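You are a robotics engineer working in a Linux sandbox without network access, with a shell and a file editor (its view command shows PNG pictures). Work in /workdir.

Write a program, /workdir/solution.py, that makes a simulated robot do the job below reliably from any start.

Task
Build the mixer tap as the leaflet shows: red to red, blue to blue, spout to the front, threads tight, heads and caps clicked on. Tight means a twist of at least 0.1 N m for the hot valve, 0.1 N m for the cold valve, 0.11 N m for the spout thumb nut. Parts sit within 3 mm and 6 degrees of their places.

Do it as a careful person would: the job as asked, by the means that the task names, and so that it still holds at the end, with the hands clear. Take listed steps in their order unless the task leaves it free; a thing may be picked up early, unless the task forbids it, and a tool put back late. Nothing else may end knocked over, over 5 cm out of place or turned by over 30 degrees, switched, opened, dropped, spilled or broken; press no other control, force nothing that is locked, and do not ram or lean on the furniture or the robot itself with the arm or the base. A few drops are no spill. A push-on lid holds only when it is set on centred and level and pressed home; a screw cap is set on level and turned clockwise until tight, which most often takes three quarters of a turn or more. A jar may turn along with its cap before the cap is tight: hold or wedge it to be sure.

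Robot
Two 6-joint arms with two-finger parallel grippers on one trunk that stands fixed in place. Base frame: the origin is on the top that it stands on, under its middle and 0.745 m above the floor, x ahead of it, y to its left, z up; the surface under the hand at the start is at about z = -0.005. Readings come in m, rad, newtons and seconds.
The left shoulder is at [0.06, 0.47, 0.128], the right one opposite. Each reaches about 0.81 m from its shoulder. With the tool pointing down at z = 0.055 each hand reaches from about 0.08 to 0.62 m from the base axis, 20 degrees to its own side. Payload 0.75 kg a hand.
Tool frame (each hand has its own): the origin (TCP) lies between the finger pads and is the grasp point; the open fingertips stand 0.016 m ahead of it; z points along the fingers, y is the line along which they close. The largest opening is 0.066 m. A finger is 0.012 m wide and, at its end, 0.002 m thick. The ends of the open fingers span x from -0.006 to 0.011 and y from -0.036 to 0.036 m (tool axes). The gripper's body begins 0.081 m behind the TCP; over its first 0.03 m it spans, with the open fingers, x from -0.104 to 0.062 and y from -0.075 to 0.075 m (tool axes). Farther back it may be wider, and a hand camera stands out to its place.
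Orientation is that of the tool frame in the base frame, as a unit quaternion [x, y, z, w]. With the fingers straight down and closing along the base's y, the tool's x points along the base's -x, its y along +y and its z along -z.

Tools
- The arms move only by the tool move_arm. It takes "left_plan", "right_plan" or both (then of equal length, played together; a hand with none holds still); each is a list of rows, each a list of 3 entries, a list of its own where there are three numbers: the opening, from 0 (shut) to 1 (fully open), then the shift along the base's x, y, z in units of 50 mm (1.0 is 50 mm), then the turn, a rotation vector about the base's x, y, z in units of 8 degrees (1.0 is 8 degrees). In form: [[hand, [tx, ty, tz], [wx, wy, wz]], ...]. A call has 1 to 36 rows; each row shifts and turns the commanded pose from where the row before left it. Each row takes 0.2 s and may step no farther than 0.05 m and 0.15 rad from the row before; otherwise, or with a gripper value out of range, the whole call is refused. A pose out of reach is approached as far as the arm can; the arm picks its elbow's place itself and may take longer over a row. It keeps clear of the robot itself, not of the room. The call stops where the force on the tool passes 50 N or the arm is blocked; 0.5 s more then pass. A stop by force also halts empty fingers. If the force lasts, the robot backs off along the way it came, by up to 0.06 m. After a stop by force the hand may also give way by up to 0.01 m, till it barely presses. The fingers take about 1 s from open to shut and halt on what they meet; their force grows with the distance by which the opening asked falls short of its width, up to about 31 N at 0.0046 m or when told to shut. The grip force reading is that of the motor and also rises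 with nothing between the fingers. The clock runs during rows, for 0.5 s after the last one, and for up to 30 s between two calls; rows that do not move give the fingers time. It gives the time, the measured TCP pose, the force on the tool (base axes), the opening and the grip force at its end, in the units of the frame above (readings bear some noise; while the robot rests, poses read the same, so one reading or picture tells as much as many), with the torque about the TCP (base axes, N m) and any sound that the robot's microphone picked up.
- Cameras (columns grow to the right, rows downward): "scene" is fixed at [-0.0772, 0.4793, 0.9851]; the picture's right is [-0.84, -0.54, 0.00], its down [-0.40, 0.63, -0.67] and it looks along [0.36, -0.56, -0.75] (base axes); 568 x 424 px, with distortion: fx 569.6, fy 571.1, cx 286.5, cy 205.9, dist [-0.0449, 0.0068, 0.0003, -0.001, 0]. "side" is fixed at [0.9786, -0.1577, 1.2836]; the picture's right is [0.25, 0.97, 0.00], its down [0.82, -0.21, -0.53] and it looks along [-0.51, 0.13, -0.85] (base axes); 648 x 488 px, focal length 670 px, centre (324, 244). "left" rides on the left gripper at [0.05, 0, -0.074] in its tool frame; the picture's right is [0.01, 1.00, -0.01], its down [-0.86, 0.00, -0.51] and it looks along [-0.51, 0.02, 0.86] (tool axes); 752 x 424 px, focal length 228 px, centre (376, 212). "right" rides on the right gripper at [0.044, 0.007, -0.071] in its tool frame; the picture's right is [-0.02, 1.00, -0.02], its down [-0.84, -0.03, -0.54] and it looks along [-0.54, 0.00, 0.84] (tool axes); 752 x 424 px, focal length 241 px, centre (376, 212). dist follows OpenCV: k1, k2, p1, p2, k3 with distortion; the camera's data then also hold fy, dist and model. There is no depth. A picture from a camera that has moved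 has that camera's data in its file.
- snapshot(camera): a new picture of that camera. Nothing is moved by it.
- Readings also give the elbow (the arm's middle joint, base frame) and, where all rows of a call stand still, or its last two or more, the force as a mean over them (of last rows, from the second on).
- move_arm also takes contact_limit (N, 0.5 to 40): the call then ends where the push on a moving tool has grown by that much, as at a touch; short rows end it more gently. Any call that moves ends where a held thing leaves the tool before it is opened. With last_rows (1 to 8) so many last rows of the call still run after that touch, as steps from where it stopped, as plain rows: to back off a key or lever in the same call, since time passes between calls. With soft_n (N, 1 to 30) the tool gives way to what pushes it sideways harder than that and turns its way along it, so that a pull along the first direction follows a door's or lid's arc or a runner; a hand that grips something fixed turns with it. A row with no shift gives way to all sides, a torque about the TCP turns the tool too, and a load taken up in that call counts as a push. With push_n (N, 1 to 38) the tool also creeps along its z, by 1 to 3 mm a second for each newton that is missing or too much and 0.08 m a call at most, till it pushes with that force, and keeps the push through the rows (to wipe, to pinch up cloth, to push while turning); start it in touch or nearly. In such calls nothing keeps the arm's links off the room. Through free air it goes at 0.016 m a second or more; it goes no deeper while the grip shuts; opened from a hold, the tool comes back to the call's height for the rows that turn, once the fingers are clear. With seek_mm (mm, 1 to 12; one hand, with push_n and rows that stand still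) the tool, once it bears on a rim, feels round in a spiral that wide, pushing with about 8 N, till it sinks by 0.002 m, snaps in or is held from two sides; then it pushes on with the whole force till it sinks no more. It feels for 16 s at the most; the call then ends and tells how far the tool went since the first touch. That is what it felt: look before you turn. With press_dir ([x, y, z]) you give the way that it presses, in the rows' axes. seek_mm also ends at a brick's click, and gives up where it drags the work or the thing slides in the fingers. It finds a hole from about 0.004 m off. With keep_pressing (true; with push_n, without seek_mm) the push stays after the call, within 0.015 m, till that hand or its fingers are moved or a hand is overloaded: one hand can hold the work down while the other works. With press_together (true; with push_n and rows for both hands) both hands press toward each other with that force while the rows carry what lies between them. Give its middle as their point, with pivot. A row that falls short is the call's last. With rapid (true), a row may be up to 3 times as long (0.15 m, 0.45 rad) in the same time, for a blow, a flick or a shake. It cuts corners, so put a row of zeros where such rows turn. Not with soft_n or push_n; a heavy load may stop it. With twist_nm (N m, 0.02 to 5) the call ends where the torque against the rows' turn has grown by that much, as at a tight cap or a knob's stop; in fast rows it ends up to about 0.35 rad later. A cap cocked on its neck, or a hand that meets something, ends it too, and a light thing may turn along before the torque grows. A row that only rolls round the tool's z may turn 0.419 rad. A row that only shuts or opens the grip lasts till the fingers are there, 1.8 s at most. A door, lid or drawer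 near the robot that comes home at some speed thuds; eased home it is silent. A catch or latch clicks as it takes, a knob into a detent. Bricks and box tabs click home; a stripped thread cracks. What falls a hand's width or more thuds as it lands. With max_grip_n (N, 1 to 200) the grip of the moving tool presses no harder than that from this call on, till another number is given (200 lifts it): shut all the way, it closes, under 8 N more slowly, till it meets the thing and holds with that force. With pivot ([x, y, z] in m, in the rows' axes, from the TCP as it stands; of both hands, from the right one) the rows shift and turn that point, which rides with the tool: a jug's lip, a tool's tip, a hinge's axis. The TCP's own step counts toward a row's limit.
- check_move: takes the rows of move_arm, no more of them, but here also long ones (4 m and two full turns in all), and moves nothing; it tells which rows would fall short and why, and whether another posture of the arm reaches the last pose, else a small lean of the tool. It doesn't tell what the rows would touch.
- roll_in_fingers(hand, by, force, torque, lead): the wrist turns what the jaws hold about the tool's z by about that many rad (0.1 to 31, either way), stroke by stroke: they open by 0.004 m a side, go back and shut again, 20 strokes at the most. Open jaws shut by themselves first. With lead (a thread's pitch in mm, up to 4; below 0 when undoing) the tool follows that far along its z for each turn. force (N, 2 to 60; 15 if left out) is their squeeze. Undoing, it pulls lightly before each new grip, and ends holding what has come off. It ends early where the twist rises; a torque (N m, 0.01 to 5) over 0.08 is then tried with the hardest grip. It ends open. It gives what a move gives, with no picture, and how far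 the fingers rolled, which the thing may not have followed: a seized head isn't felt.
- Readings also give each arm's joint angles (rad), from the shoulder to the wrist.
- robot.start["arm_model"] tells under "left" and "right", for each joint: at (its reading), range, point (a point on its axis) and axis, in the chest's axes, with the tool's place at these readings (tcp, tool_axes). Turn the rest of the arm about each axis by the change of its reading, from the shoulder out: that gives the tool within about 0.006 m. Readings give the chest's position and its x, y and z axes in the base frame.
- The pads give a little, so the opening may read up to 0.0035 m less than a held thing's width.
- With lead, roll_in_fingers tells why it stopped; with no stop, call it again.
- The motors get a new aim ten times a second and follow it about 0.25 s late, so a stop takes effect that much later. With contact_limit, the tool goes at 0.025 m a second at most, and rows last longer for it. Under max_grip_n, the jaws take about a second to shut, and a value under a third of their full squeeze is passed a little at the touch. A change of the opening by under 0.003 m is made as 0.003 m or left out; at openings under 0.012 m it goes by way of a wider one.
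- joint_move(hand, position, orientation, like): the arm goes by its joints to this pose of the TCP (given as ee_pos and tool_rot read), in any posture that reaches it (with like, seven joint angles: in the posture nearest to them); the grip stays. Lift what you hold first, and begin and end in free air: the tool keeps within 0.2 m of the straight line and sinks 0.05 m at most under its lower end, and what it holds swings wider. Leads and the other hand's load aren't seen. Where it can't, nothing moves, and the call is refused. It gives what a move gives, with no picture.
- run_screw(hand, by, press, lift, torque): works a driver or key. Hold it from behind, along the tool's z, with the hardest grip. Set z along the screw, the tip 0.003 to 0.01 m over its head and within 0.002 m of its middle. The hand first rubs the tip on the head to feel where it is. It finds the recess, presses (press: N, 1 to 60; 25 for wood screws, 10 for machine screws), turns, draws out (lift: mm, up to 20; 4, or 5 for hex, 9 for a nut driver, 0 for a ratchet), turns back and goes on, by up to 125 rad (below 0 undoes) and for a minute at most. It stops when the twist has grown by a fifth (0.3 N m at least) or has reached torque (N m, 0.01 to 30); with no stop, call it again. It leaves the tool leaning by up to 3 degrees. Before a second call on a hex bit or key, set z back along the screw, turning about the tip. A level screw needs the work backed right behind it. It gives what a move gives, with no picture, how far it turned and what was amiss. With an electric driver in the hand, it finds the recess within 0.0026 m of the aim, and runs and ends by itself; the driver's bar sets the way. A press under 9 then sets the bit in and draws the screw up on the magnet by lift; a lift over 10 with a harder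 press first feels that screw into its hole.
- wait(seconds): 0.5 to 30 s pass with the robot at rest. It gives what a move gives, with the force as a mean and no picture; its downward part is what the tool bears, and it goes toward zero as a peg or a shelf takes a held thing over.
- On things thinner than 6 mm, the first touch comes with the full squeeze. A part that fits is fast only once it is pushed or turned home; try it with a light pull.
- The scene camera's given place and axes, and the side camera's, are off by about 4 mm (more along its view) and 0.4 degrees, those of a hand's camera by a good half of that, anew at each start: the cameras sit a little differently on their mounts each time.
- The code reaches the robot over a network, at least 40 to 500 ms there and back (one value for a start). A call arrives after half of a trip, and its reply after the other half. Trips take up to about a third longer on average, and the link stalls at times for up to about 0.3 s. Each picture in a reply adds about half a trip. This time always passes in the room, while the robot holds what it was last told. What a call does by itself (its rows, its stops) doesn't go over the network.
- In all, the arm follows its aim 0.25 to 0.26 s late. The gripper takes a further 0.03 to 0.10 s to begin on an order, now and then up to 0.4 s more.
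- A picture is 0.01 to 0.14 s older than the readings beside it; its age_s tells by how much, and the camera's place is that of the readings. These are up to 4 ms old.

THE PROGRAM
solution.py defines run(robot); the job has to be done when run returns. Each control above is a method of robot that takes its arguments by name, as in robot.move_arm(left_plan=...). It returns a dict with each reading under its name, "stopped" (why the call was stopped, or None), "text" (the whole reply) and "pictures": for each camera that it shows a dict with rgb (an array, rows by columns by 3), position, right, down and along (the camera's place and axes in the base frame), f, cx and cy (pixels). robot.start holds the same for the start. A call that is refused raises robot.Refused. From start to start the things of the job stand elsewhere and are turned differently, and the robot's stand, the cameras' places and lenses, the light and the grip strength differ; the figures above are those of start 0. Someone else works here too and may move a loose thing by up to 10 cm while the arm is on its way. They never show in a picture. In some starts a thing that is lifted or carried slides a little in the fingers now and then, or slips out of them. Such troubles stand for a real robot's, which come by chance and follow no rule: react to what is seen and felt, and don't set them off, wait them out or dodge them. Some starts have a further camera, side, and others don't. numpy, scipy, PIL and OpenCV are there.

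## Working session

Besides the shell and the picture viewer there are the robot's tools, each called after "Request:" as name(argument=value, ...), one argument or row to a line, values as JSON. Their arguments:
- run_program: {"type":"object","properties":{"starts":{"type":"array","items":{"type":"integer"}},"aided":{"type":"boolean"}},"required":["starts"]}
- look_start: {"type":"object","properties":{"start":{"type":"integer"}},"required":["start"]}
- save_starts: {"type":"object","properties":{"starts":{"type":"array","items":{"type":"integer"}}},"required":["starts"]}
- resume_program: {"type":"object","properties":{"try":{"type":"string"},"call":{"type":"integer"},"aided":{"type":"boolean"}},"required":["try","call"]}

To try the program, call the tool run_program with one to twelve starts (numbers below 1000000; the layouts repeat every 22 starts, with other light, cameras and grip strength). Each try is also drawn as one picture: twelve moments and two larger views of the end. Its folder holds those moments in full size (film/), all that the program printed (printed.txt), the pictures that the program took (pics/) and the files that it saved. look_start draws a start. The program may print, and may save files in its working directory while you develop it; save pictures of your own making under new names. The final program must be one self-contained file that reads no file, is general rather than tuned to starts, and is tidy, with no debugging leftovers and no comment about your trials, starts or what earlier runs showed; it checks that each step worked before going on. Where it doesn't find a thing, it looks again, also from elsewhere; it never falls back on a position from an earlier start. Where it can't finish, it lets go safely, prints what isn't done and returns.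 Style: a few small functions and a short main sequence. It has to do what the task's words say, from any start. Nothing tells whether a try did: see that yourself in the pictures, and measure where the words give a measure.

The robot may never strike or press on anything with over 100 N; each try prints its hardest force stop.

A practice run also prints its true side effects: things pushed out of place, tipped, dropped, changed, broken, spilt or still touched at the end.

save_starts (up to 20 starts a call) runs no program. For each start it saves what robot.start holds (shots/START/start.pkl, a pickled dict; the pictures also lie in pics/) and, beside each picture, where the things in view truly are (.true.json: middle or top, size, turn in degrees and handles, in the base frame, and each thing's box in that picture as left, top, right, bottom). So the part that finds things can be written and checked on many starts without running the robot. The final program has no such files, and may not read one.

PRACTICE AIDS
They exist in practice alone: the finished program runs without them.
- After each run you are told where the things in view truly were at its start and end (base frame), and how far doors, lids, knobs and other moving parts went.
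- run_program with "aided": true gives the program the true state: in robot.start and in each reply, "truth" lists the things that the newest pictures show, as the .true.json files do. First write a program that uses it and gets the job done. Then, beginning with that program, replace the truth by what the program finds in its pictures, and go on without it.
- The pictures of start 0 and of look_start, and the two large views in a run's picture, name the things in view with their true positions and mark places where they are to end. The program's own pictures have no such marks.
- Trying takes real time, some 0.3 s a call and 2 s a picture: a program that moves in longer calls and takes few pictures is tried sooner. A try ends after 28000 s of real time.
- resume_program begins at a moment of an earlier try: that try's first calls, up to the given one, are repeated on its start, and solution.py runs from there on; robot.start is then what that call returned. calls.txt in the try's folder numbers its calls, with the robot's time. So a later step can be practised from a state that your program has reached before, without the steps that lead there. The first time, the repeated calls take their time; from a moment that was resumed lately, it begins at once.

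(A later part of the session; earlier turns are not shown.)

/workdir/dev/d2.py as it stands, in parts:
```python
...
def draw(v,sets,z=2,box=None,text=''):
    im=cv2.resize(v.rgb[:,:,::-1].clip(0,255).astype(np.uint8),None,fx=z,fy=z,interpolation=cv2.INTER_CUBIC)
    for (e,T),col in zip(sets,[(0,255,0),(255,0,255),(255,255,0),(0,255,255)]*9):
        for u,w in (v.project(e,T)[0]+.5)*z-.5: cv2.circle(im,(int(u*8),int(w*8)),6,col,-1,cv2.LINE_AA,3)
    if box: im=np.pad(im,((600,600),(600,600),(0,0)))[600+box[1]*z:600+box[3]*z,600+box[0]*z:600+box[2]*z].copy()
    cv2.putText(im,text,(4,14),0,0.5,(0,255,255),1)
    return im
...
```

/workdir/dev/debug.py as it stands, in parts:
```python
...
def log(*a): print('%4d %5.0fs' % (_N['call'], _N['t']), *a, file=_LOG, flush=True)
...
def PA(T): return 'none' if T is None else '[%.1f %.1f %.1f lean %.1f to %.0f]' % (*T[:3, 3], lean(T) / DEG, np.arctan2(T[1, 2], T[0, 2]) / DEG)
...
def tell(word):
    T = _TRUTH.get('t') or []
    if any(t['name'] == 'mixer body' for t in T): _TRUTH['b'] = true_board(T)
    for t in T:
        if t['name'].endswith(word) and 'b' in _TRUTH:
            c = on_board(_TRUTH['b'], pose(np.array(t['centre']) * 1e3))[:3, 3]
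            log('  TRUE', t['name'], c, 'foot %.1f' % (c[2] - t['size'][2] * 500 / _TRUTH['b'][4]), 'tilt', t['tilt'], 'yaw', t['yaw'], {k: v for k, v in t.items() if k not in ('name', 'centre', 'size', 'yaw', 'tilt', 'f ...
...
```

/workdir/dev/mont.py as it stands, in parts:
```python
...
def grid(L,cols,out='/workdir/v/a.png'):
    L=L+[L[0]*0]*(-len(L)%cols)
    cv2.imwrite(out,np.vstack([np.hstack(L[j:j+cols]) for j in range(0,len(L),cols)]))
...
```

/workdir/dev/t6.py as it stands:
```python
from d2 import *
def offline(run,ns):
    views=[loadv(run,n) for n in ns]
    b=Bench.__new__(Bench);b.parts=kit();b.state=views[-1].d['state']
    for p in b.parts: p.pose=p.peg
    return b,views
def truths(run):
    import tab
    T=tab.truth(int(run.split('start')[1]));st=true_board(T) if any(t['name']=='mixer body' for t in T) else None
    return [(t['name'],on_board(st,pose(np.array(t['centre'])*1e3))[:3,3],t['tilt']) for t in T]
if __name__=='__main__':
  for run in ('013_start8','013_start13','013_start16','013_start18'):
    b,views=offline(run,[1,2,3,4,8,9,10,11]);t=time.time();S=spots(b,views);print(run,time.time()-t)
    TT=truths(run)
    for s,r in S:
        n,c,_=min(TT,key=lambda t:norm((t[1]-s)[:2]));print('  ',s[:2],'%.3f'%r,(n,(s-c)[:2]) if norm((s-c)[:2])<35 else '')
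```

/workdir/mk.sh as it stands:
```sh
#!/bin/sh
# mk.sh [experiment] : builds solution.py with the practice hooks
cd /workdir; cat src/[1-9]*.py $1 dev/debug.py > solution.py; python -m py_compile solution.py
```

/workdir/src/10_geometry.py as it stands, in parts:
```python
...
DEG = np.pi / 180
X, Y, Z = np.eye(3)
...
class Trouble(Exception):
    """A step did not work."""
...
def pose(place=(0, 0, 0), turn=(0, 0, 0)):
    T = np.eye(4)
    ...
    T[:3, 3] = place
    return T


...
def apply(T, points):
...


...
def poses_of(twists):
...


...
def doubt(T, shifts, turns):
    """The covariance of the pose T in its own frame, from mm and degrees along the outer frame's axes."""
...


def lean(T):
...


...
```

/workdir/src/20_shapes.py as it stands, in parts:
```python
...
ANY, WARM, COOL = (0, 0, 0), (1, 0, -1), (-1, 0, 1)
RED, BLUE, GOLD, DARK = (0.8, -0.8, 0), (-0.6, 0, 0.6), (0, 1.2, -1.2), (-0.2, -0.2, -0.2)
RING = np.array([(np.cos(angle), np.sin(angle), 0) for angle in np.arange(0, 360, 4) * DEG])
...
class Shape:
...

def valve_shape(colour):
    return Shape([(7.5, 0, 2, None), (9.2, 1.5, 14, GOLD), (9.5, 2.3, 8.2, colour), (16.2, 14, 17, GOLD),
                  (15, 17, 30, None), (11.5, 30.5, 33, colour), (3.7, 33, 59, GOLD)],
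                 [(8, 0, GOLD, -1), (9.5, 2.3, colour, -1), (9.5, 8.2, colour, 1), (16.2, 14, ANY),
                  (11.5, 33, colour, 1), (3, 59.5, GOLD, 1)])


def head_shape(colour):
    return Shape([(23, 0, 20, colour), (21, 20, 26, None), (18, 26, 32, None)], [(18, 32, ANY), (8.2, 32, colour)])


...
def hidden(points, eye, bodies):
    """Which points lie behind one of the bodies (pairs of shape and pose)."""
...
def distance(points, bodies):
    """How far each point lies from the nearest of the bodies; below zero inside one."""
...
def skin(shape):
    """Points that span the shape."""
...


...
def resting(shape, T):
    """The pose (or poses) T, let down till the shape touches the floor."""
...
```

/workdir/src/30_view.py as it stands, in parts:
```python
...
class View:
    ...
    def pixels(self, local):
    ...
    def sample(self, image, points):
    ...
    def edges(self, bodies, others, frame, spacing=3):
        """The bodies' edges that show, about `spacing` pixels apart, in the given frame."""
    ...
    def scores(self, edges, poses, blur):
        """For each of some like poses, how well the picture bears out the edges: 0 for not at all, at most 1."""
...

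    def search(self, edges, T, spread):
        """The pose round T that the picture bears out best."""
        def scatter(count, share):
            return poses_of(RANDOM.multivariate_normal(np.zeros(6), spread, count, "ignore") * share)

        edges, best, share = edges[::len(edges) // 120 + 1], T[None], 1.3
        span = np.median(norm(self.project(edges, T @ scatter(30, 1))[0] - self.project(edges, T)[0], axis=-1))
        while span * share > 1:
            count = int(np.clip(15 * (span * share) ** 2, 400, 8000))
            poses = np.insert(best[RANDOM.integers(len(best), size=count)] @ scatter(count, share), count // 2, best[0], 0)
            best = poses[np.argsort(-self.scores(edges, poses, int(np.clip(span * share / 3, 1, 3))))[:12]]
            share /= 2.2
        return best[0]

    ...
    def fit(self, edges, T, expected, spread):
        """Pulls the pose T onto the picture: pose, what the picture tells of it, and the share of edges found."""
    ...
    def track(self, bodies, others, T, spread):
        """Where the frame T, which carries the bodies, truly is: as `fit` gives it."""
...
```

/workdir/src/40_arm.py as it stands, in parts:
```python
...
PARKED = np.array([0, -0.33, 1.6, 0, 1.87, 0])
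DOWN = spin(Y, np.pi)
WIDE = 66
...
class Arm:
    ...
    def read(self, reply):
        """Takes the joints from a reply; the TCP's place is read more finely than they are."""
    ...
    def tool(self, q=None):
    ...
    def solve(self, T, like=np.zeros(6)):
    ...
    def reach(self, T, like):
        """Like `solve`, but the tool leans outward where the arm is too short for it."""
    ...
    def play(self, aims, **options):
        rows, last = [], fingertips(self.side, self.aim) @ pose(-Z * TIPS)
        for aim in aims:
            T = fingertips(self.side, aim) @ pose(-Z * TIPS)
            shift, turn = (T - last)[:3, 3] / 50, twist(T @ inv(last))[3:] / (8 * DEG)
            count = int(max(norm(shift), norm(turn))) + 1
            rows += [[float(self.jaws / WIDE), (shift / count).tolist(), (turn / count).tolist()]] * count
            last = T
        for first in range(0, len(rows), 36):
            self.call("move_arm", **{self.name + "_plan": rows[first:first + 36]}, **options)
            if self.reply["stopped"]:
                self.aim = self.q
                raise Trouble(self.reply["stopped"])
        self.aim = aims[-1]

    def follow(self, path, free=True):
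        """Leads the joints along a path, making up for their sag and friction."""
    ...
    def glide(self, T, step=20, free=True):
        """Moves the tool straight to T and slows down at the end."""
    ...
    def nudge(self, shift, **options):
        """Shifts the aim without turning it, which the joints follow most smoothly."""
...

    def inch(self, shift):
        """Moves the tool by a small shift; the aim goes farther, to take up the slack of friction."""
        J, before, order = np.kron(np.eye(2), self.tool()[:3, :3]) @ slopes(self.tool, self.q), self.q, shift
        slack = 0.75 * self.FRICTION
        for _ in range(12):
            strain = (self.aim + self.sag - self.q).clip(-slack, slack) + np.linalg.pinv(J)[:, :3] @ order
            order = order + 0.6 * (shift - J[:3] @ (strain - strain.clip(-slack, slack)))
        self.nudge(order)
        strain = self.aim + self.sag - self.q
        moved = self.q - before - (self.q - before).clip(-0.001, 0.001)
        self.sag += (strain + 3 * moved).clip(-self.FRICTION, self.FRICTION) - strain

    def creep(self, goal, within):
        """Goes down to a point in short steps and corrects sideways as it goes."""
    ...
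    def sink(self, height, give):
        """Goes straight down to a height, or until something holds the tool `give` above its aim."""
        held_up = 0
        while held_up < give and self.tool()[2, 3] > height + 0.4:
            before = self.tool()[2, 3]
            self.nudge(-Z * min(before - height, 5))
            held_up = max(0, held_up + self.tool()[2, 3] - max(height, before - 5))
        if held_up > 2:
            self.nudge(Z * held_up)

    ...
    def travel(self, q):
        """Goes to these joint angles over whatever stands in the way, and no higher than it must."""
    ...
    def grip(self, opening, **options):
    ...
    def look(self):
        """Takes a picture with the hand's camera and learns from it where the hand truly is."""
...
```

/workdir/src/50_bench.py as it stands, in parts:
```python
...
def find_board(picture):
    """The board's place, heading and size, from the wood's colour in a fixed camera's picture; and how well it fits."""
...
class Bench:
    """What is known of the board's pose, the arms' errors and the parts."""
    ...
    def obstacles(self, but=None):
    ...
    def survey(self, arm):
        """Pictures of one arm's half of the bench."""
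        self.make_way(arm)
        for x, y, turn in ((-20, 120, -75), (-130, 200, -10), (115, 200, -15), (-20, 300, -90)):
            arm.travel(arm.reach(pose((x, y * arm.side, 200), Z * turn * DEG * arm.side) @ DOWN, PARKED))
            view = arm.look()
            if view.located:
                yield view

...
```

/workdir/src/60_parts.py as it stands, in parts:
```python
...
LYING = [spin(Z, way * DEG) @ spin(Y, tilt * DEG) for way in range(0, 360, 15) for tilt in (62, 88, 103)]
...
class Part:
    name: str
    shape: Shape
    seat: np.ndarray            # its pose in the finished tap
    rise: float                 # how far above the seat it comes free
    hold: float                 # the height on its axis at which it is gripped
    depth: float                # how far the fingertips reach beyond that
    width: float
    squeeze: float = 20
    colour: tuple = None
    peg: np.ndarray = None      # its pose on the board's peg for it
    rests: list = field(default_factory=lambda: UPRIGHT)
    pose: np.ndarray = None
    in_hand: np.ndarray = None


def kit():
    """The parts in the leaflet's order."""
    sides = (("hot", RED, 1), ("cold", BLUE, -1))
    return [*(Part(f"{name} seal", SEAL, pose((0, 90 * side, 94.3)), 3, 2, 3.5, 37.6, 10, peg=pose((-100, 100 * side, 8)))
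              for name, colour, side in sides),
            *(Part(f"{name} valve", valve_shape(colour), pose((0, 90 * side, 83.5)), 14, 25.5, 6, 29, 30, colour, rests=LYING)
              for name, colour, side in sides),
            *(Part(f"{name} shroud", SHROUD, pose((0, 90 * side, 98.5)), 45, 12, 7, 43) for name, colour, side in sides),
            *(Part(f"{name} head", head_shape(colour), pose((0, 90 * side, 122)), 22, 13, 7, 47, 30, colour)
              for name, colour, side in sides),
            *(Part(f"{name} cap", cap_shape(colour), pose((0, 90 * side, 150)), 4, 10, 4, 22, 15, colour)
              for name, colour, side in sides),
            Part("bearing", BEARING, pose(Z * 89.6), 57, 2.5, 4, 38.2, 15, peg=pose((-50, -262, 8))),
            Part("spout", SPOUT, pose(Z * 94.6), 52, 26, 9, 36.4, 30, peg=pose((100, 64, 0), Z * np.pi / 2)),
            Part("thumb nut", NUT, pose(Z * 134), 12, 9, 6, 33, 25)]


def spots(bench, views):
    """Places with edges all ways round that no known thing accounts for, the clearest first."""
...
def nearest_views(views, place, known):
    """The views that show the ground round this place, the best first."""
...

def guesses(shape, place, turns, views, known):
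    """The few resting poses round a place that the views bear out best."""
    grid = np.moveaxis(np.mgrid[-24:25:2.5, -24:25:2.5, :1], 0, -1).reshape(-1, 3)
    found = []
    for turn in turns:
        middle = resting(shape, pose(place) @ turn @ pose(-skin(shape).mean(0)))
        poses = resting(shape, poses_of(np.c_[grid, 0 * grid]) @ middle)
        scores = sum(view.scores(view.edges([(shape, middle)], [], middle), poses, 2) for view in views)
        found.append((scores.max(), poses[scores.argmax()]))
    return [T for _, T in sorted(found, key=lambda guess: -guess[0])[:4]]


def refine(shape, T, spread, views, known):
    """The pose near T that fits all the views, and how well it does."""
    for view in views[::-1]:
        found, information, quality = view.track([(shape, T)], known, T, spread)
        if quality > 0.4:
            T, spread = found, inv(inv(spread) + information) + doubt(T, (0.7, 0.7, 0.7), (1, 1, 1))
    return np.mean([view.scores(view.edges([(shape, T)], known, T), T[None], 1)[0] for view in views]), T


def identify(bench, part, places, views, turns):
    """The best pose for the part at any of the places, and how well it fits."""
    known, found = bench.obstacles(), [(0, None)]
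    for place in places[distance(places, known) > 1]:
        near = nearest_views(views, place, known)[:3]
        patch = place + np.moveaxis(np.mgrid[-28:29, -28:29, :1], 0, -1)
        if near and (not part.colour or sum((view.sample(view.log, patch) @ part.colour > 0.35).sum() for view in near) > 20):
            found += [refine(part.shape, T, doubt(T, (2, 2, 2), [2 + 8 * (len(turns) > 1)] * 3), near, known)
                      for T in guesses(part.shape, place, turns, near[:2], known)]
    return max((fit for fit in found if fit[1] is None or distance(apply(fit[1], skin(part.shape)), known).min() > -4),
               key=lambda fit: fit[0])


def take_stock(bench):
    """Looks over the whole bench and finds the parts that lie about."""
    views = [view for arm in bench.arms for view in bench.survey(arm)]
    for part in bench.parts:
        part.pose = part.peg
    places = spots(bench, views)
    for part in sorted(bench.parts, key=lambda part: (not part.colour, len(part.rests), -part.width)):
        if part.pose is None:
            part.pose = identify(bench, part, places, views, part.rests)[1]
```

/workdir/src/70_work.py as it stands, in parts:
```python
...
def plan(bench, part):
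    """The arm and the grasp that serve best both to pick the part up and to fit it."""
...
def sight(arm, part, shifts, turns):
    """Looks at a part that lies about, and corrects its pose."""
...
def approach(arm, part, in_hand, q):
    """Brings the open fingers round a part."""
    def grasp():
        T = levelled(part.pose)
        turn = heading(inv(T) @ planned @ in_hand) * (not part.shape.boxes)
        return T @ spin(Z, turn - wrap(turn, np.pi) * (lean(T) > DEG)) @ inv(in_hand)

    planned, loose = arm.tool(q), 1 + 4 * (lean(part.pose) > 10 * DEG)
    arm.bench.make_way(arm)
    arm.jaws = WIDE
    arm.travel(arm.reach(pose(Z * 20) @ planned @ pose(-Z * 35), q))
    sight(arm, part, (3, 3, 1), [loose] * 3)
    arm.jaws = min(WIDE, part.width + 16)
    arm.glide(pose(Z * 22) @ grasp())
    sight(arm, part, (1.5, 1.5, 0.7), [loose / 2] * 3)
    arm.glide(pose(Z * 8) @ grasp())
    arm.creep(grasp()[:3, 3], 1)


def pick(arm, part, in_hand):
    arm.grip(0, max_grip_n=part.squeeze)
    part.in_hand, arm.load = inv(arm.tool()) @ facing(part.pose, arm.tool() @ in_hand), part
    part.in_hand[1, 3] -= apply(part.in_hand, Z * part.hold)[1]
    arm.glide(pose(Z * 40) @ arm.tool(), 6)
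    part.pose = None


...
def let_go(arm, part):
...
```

View /workdir/v/a.png

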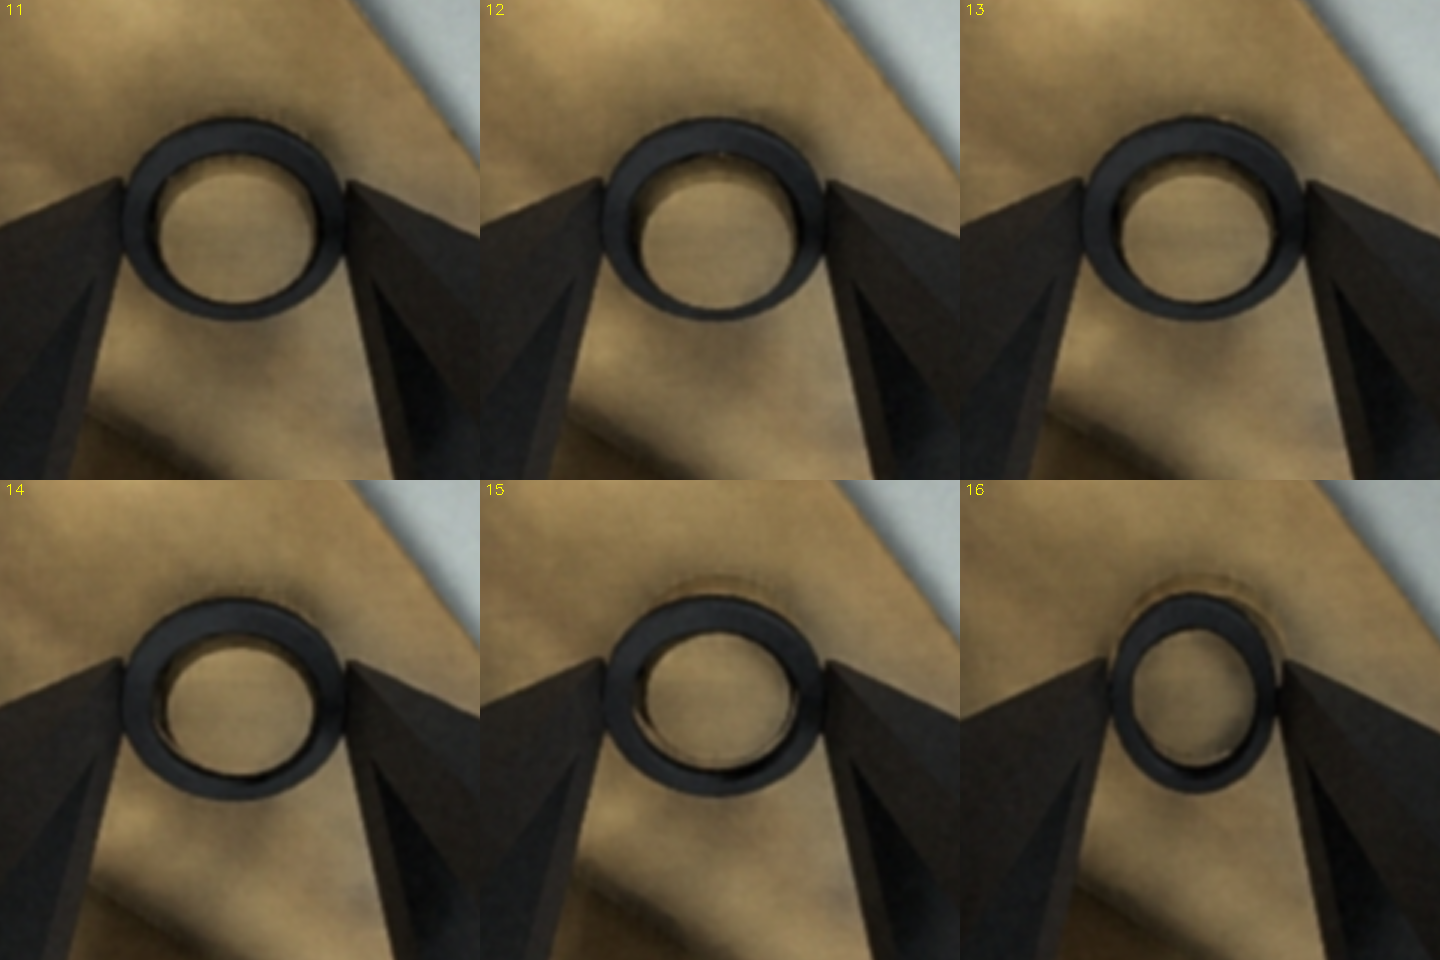

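```bash
cd /workdir/dev && cat > t8.py <<'E'
from t6 import *
RUNS=[('013_start%d'%k,[1,2,3,4,8,9,10,11]) for k in (8,13,16,18)]+[(r,range(1,9)) for r in ('016_start7','018_start5','018_start4')]
if __name__=='__main__':
  L=[]
  for run,ns in RUNS[int(sys.argv[1]):]:
    b,views=offline(run,ns);S=spots(b,views);TT=truths(run)
    for p in b.parts[2:4]:
        c0,tl=[(c,t) for n,c,t in TT if n==p.name][0]
        s=S[[norm((S-c0)[:,:2],axis=1).argmin()]];t=time.time()
        sc,T=identify(b,p,s,views,p.rests);print(run,p.name,'%.2f'%sc,apply(T,Z*29.7)-c0,PA(T) if 0 else '%.0f/%d'%(lean(T)/DEG,tl),'%.1fs'%(time.time()-t))
        for v in (nearest_views(views,s[0],b.obstacles())*3)[:3]:
            u,w=v.pixels(apply(inv(v.T),c0)).astype(int);L.append(draw(v,[(v.edges([(p.shape,T)],b.obstacles(),T),T)],3,(u-40,w-40,u+40,w+40)))
  grid(L,6)
E
python t8.py 3
```

```text
013_start18 hot valve 0.31 [1.12 0.4  0.26] 91/90 1.3s
013_start18 cold valve 0.21 [ 0.74 -0.76 -0.58] 105/104 1.1s
016_start7 hot valve 0.33 [-0.13 -0.22 -0.03] 105/105 1.0s
016_start7 cold valve 0.19 [-4.91 20.22  9.08] 62/105 1.0s
018_start5 hot valve 0.17 [-17.9   -0.17   4.37] 88/105 1.2s
018_start5 cold valve 0.39 [ 0.61 -2.18 -1.54] 104/105 1.2s
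018_start4 hot valve 0.20 [20.37  7.8   9.03] 62/105 0.9s
018_start4 cold valve 0.36 [ 2.04 -1.24 -0.52] 105/105 1.0s
```

View /workdir/v/a.png

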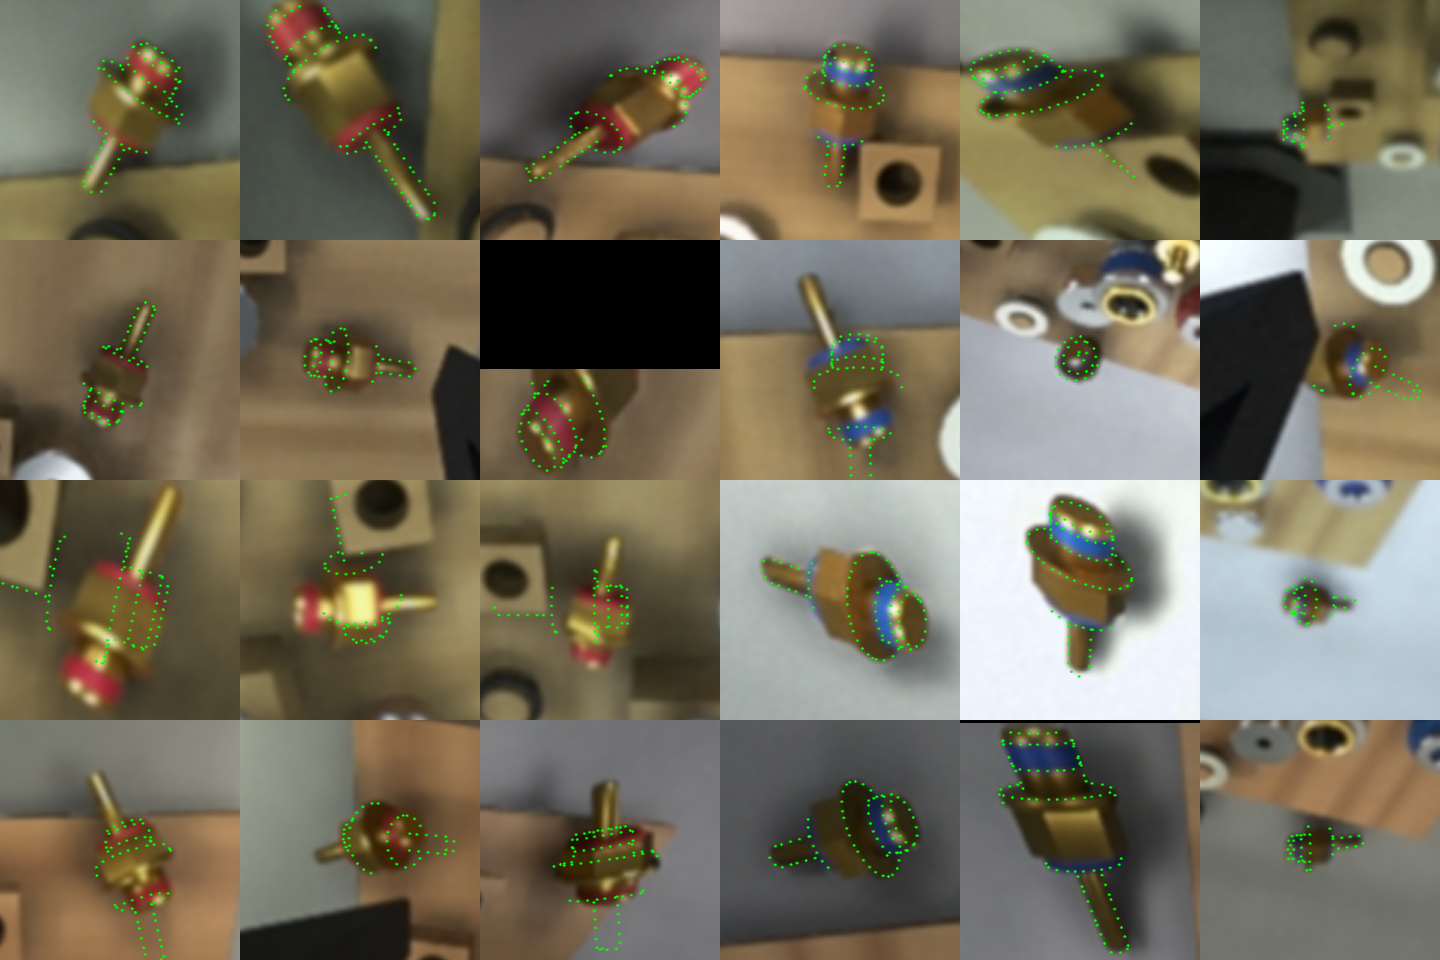

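```bash
cd /workdir && python - <<'E'
s=open('src/20_shapes.py').read()
s=s.replace("RED, BLUE, GOLD, DARK = (0.8, -0.8, 0),","RED, BLUE, GOLD, DARK = (0.75, -1.15, 0.4),")
open('src/20_shapes.py','w').write(s)
s=open('src/30_view.py').read()
s=s.replace('''    def search(self''','''    def overlaps(self, shape, colour, poses, others):
        """For each of some like poses, how well the shape's coloured faces cover that colour nearby: 0 to 1."""
        T, eye = poses[len(poses) // 2], self.T[:3, 3]
        points = np.vstack([RING * (radius - max(up - top, 0)) + Z * min(up, top) for radius, foot, top, cue in shape.solids
                            if cue == colour for up in np.arange(foot + 0.4, top + radius, 0.8)])
        points = points[~hidden(apply(T, points), eye, [(shape, T)])]
        size = max(1, self.focal[0] / apply(inv(self.T), T[:3, 3])[2])
        points = points[np.unique(self.pixels(apply(inv(self.T) @ T, points)) // size @ (1, 1e4), return_index=True)[1]]
        return self.sample(others[0], apply(poses, points)).sum(1) * 2 / (len(points) + others[1] / size ** 2 + 1)

    def paint(self, colour, place, known):
        """Where the colour shows round a place, but not on known things: as a picture, and its sum."""
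        mask = ((self.log @ colour - 0.2) / 0.2).clip(0, 1) * self.clear
        rows, columns = np.nonzero(mask)
        rays = np.c_[(np.c_[columns, rows] - self.centre) / self.focal, np.ones(len(rows))] @ self.T[:3, :3].T
        points = self.T[:3, 3] + rays * (rays @ (place - self.T[:3, 3]) / (rays ** 2).sum(1))[:, None]
        near = norm(points - place, axis=1) < 45
        near[near] = ~hidden(points[near], self.T[:3, 3], known)
        mask[rows, columns] *= near
        return mask, mask.sum()

    def search(self''')
open('src/30_view.py','w').write(s)
E
cd dev; cat > t9.py <<'E'
from t8 import *
out=[]
for run,ns in RUNS:
    b,views=offline(run,ns);S=spots(b,views);TT=truths(run)
    for p in b.parts[2:4]:
        c0,tl=[(c,t) for n,c,t in TT if n==p.name][0]
        place=S[norm((S-c0)[:,:2],axis=1).argmin()];known=b.obstacles();near=nearest_views(views,place,known)[:3]
        grid_=np.moveaxis(np.mgrid[-24:25:2.5, -24:25:2.5, :1], 0, -1).reshape(-1, 3);R=[];t=time.time()
        pa=[v.paint(p.colour,place,known) for v in near]
        for turn in LYING:
            middle = resting(p.shape, pose(place) @ turn @ pose(-skin(p.shape).mean(0)))
            poses = resting(p.shape, poses_of(np.c_[grid_, 0 * grid_]) @ middle)
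            e=np.mean([v.scores(v.edges([(p.shape, middle)], [], middle), poses, 2) for v in near[:2]],0)
            o=np.mean([v.overlaps(p.shape,p.colour,poses,m) for v,m in zip(near[:2],pa)],0)
            R.append(np.c_[e,o,norm(apply(poses,Z[None]*29.7)[:,0]-c0,axis=1)])
        R=np.vstack(R);g=R[:,2]<5;w=R[:,2]>9
        print(run,p.name,*['%.2f/%.2f'%(x[g].max(),x[w].max()) for x in (R[:,0],R[:,1],R[:,0]+R[:,1])],'%.1f'%(time.time()-t))
E
python t9.py
```

```text
013_start8 hot valve 0.30/0.28 0.69/0.66 0.98/0.88 1.7
013_start8 cold valve 0.20/0.19 0.67/0.69 0.87/0.86 1.9
013_start13 hot valve 0.27/0.25 0.62/0.53 0.89/0.73 2.2
013_start13 cold valve 0.18/0.19 0.45/0.45 0.61/0.51 1.8
013_start16 hot valve 0.32/0.25 0.74/0.64 1.02/0.88 2.0
013_start16 cold valve 0.27/0.18 0.71/0.55 0.98/0.69 2.4
013_start18 hot valve 0.20/0.19 0.66/0.58 0.85/0.69 2.2
013_start18 cold valve 0.22/0.19 0.32/0.30 0.50/0.39 2.1
016_start7 hot valve 0.20/0.20 0.60/0.50 0.80/0.68 1.6
016_start7 cold valve 0.20/0.25 0.33/0.31 0.46/0.50 1.8
018_start5 hot valve 0.14/0.21 0.65/0.51 0.79/0.62 2.1
018_start5 cold valve 0.35/0.21 0.70/0.65 1.05/0.86 2.2
018_start4 hot valve 0.21/0.19 0.72/0.49 0.92/0.64 1.5
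018_start4 cold valve 0.31/0.20 0.58/0.50 0.85/0.61 2.1
```

```bash
cd /workdir && python - <<'E'
s=open('src/30_view.py').read()
a=s.index("    def overlaps(");b=s.index("    def search(")
s=s[:a]+'''    def paint(self, colour, place, known):
        """A mask of where the colour shows round a place, but not on known things."""
        mask = ((self.log @ colour - 0.17) / 0.15).clip(0, 1) * self.clear
        (rows, columns), eye = np.nonzero(mask), self.T[:3, 3]
        rays = np.c_[(np.c_[columns, rows] - self.centre) / self.focal, np.ones(len(rows))] @ self.T[:3, :3].T
        points = eye + rays * (rays @ (place - eye) / (rays ** 2).sum(1))[:, None]
        near = norm(points - place, axis=1) < 45
        near[near] = ~hidden(points[near] + rays[near] * 25, eye, known)
        mask[rows, columns] *= near
        return mask

    def overlaps(self, shape, colour, mask, poses):
        """For each of some like poses, how well the shape's faces of that colour cover the mask: 0 to 1."""
        T = inv(self.T) @ poses[len(poses) // 2]
        points = np.vstack([RING * (radius - max(up - top, 0)) + Z * min(up, top) for radius, foot, top, cue in shape.solids
                            if cue == colour for up in np.arange(foot + 0.4, top + radius, 0.8)])
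        points, grain = points[~hidden(apply(T, points), np.zeros(3), [(shape, T)])], max(1, self.focal[0] / T[2, 3])
        points = points[np.unique(self.pixels(apply(T, points)) // grain @ (1, 1e4), return_index=True)[1]]
        return 2 * self.sample(mask, apply(poses, points)).sum(1) / (len(points) + mask.sum() / grain ** 2 + 1)

'''+s[b:]
open('src/30_view.py','w').write(s)
s=open('src/60_parts.py').read()
a=s.index("def guesses(");b=s.index("def take_stock(")
s=s[:a]+'''def refine(shape, T, spread, views, known):
    """The pose near T that fits all the views."""
    for view in views[::-1]:
        found, information, quality = view.track([(shape, T)], known, T, spread)
        if quality > 0.3:
            T, spread = found, inv(inv(spread) + information) + doubt(T, (0.5, 0.5, 0.5), (1, 1, 1))
    return T


def recognise(part, place, turns, views, known):
    """Poses in which the part may rest at this place, each with how well the views bear it out."""
    def likeness(poses, blur, others):
        T = poses[len(poses) // 2]
        scores = [view.scores(view.edges([(part.shape, T)], others, T), poses, blur) for view in views[:2]]
        return np.mean(scores + [view.overlaps(part.shape, part.colour, mask, poses) for view, mask in zip(views, masks)], 0)

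    views = nearest_views(views, place, known)[:3]
    masks = [view.paint(part.colour, place, known) for view in views[:2] if part.colour]
    if not views or masks and np.sum(masks) < 20:
        return []
    grid, guesses = np.mgrid[-24:25:2.5, -24:25:2.5, :1, :1, :1, :1].reshape(6, -1).T, []
    for turn in turns:
        poses = resting(part.shape, poses_of(grid) @ pose(place) @ turn @ pose(-skin(part.shape).mean(0)))
        scores = likeness(poses, 2, [])
        guesses.append((scores.max(), poses[scores.argmax()]))
    found = [refine(part.shape, T, doubt(T, (2, 2, 2), [2 + 8 * (len(turns) > 1)] * 3), views, known)
             for _, T in sorted(guesses, key=lambda guess: -guess[0])[:8]]
    return [(likeness(T[None], 1, known)[0], T) for T in found if distance(apply(T, skin(part.shape)), known).min() > -5]


def identify(bench, part, places, views, turns):
    """The best pose for the part at any of the places, and how well it fits."""
    known = bench.obstacles()
    return max((fit for place in places[distance(places, known) > 1] for fit in recognise(part, place, turns, views, known)),
               key=lambda fit: fit[0], default=(0, None))


'''+s[b:]
open('src/60_parts.py','w').write(s)
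E
cd dev; cat > t9.py <<'E'
from t8 import *
def shapes(c):
    def mk(G,G2,H): return Shape([(7.5, 0, 2, None), (9.2, 1.5, 14, G), (9.5, 2.3, 8.2, c), (16.2, 14, 17, G),
                  (15, 17, 30, H), (11.5, 30, 33, c), (3.7, 33, 59, G2)],
                 [(8, 0, G, -1), (9.5, 2.3, c, -1), (9.5, 8.2, c, 1), (16.2, 14, ANY),(11.5, 33, c, 1), (3, 59.5, G2, 1)])
    return [mk(GOLD,GOLD,None),mk(ANY,ANY,None),mk(ANY,ANY,ANY)]
for run,ns in RUNS:
    b,views=offline(run,ns);S=spots(b,views);TT=truths(run)
    for p in b.parts[2:4]:
        c0,tl=[(c,t) for n,c,t in TT if n==p.name][0];o=[]
        place=S[norm((S-c0)[:,:2],axis=1).argmin()];t=time.time()
        for p.shape in shapes(p.colour):
            R=np.array([(s,norm(apply(T,Z*29.7)-c0)+abs(lean(T)/DEG-tl)/5) for s,T in recognise(p,place,LYING,views,b.obstacles())])
            o.append('%.2f/%.2f'%(R[R[:,1]<5,0].max(initial=0),R[R[:,1]>8,0].max(initial=0)))
        print(run,p.name,*o,'%.1f'%(time.time()-t))
E
python t9.py
```

```text
013_start8 hot valve 0.33/0.23 0.34/0.27 0.35/0.26 6.5Traceback (most recent call last):
  File "/workdir/dev/t9.py", line 14, in <module>
    o.append('%.2f/%.2f'%(R[R[:,1]<5,0].max(initial=0),R[R[:,1]>8,0].max(initial=0)))
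                            ~^^^^^
IndexError: too many indices for array: array is 1-dimensional, but 2 were indexed
```

```bash
cd /workdir && sed -i 's/rays\[near\] \* 25, eye, known)/rays[near] * 25, eye, [body for body in known if not body[0].boxes])/' src/30_view.py && cd dev && python t9.py
```

```text
013_start8 hot valve 0.57/0.00 0.58/0.43 0.59/0.47 6.7
013_start8 cold valve 0.51/0.44 0.60/0.47 0.59/0.46 7.6
013_start13 hot valve 0.63/0.26 0.65/0.32 0.65/0.31 8.7
013_start13 cold valve 0.39/0.27 0.45/0.38 0.44/0.26 6.8
013_start16 hot valve 0.60/0.40 0.59/0.45 0.61/0.40 7.0
013_start16 cold valve 0.60/0.37 0.62/0.27 0.62/0.33 8.0
013_start18 hot valve 0.54/0.35 0.55/0.30 0.56/0.32 7.6
013_start18 cold valve 0.38/0.00 0.40/0.16 0.42/0.30 7.3
016_start7 hot valve 0.54/0.39 0.57/0.38 0.56/0.36 5.3
016_start7 cold valve 0.35/0.20 0.38/0.21 0.39/0.19 5.8
018_start5 hot valve 0.52/0.34 0.55/0.33 0.56/0.31 7.2
018_start5 cold valve 0.62/0.00 0.65/0.48 0.66/0.00 7.2
018_start4 hot valve 0.61/0.33 0.62/0.33 0.63/0.32 5.4
018_start4 cold valve 0.59/0.21 0.63/0.29 0.63/0.28 7.3
```

```bash
cd /workdir && python - <<'E'
s=open('src/20_shapes.py').read()
a=s.index("def valve_shape");b=s.index("def head_shape")
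s=s[:a]+s[a:b].replace("GOLD","ANY").replace("30.5, 33","30, 33")+s[b:]
open('src/20_shapes.py','w').write(s)
s=open('src/50_bench.py').read()
s=s.replace("(115, 200, -15), (-20, 300, -90)","(-20, 300, -90), (120, 200, -165)")
open('src/50_bench.py','w').write(s)
s=open('src/40_arm.py').read()
s=s.replace('''                self.aim = self.q
                raise Trouble(self.reply["stopped"])
''','''                self.aim = self.q - self.sag
                if "left the tool" not in self.reply["stopped"]:
                    raise Trouble(self.reply["stopped"])
                return self.play(np.linspace(self.aim, aims[-1], 8)[1:])  # soft parts cause this stop too
''')
s=s.replace("def inch(self, shift):","def inch(self, shift, free=True):").replace("self.sag += (strain + 3 * moved).clip(-self.FRICTION, self.FRICTION) - strain","self.sag += free * ((strain + 3 * moved).clip(-self.FRICTION, self.FRICTION) - strain)")
s=s.replace("self.nudge(-Z * min(before - height, 5))","self.inch(-Z * min(before - height, 5), free=False)")
open('src/40_arm.py','w').write(s)
s=open('src/70_work.py').read()
s=s.replace("sight(arm, part, (3, 3, 1), [loose] * 3)","sight(arm, part, (4, 4, 1), [loose] * 3)").replace("1 + 4 * (lean","1 + 2 * (lean")
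s=s.replace("arm.grip(0, max_grip_n=part.squeeze)","arm.grip(part.width * arm.bench.state[4] - part.pinch, max_grip_n=200)")
s=s.replace('''    arm.glide(pose(Z * 40) @ arm.tool(), 6)
''','''    start = arm.tool()
    for _ in range(4 * (part.peg is not None)):
        arm.inch(np.r_[0.6 * (start - arm.tool())[:2, 3], 2.5])
    arm.glide(pose(Z * 45) @ start, 6)
''')
open('src/70_work.py','w').write(s)
s=open('src/60_parts.py').read()
s=s.replace("squeeze: float = 20","pinch: float = 8").replace("37.6, 10,","37.6, 4,").replace("29, 30,","29, 8,").replace("47, 30,","47, 8,").replace("22, 15,","22, 8,").replace("38.2, 15,","38.2, 4,").replace("36.4, 30,","36.4, 8,").replace("33, 25)","33)").replace("7, 43)","7, 42.5)")
open('src/60_parts.py','w').write(s)
E
cat > dev/x3.py <<'E'
def do(bench,part):
    try:
        _, arm, in_hand, q = plan(bench, part)
        approach(arm, part, in_hand, q); pick(arm, part, in_hand)
        place(arm, part); arm.look(); tell(part.name.split()[-1])
        let_go(arm, part); arm.look(); tell(part.name.split()[-1])
    except Trouble as e:
        log('TROUBLE', e); tell(part.name.split()[-1]); arm.grip(WIDE); arm.load = None
    return arm
def run(robot):
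    bench = Bench(robot, kit())
    bench.state[:5] = find_board(robot.start['pictures']['scene'])[1]
    take_stock(bench)
    do(bench,bench.parts[0]);do(bench,bench.parts[1])
    part=bench.parts[3];arm=do(bench,part)
    q=arm.solve(part.seat@pose(Z*25)@DOWN,PARKED);q[5]=-2.2;T=arm.tool(q)
    arm.jaws=46
    arm.travel(arm.reach(pose(Z*45)@T,q)); arm.look()
    E5=np.eye(6)[5]
    for force in (8,8,8,16,200):
        arm.glide(pose(Z*7)@T); arm.look(); arm.creep(T[:3,3],1.5)
        arm.grip(0,max_grip_n=force)
        for k in range(14 if force==8 else 5):
            arm.play([arm.aim+E5*.1*j for j in (1,2,3)])
            log('roll q5 %.2f'%arm.q[5],'d %.0f'%((arm.aim-arm.q)[5]*1e3),arm.reply['right_ft_torque'][2],'open %.1f'%arm.opening,arm.reply['right_gripper_force'],arm.tool()[:3,3])
        arm.look();tell('cold valve')
        arm.grip(46); arm.follow(np.linspace(arm.q,arm.solve(pose(Z*20)@T,q),12)[1:])
E
./mk.sh dev/x3.py
```

```text
(no output)
```

Request:
run_program(
  starts=[6],
  aided=true,
)

```text
start 6: the program ran to its end; ended at 276 s after 199 calls; force stops 0; side effects: none; picture: runs/020_start6/film.png
truly, at the start (base frame, m): valve seal middle [0.132, 0.025, 0.022], turned 100.0 degrees; valve shroud middle [0.326, 0.173, 0.023], turned -179.0 degrees; valve seal middle [0.152, -0.18, 0.022], turned -74.0 degrees; valve shroud middle [0.346, -0.216, 0.023], turned 29.0 degrees; spout bearing middle [0.22, -0.339, 0.023], turned 108.0 degrees; swivel spout middle [0.346, -0.062, 0.043], turned 6.0 degrees; hot valve middle [0.059, 0.13, 0.013], turned 172.0 degrees; hot tap head middle [0.311, 0.095, 0.028], turned 168.0 degrees; hot index cap middle [0.145, -0.11, 0.02], turned -62.0 degrees; cold valve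 middle [0.263, -0.426, 0.013], turned -91.0 degrees; cold tap head middle [0.225, -0.236, 0.028], turned -3.0 degrees; cold index cap middle [0.133, -0.035, 0.02], turned 138.0 degrees; spout thumb nut middle [0.381, -0.311, 0.021], turned 49.0 degrees; mixer body middle [0.244, -0.067, 0.089], turned -84.0 degrees
truly, at the end (base frame, m): valve seal middle [0.132, 0.025, 0.022], turned 98.0 degrees; valve shroud middle [0.326, 0.173, 0.023], turned -179.0 degrees; valve seal middle [0.098, -0.171, 0.008], turned -68.0 degrees; valve shroud middle [0.346, -0.216, 0.023], turned 29.0 degrees; spout bearing middle [0.22, -0.339, 0.023], turned 108.0 degrees; swivel spout middle [0.346, -0.062, 0.043], turned 6.0 degrees; hot valve middle [0.059, 0.13, 0.013], turned 172.0 degrees; hot tap head middle [0.311, 0.095, 0.028], turned 168.0 degrees; hot index cap middle [0.145, -0.11, 0.02], turned -62.0 degrees; cold valve middle [0.252, -0.158, 0.128], turned 12.0 degrees; cold tap head middle [0.225, -0.236, 0.028], turned -3.0 degrees; cold index cap middle [0.133, -0.035, 0.02], turned 138.0 degrees; spout thumb nut middle [0.381, -0.311, 0.021], turned 49.0 degrees; mixer body middle [0.243, -0.066, 0.089], turned -84.0 degrees; mixer tap board middle [0.244, -0.067, 0.023], turned -84.0 degrees; mixer tap leaflet middle [0.516, -0.036, 0.132], turned -84.0 degrees
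```

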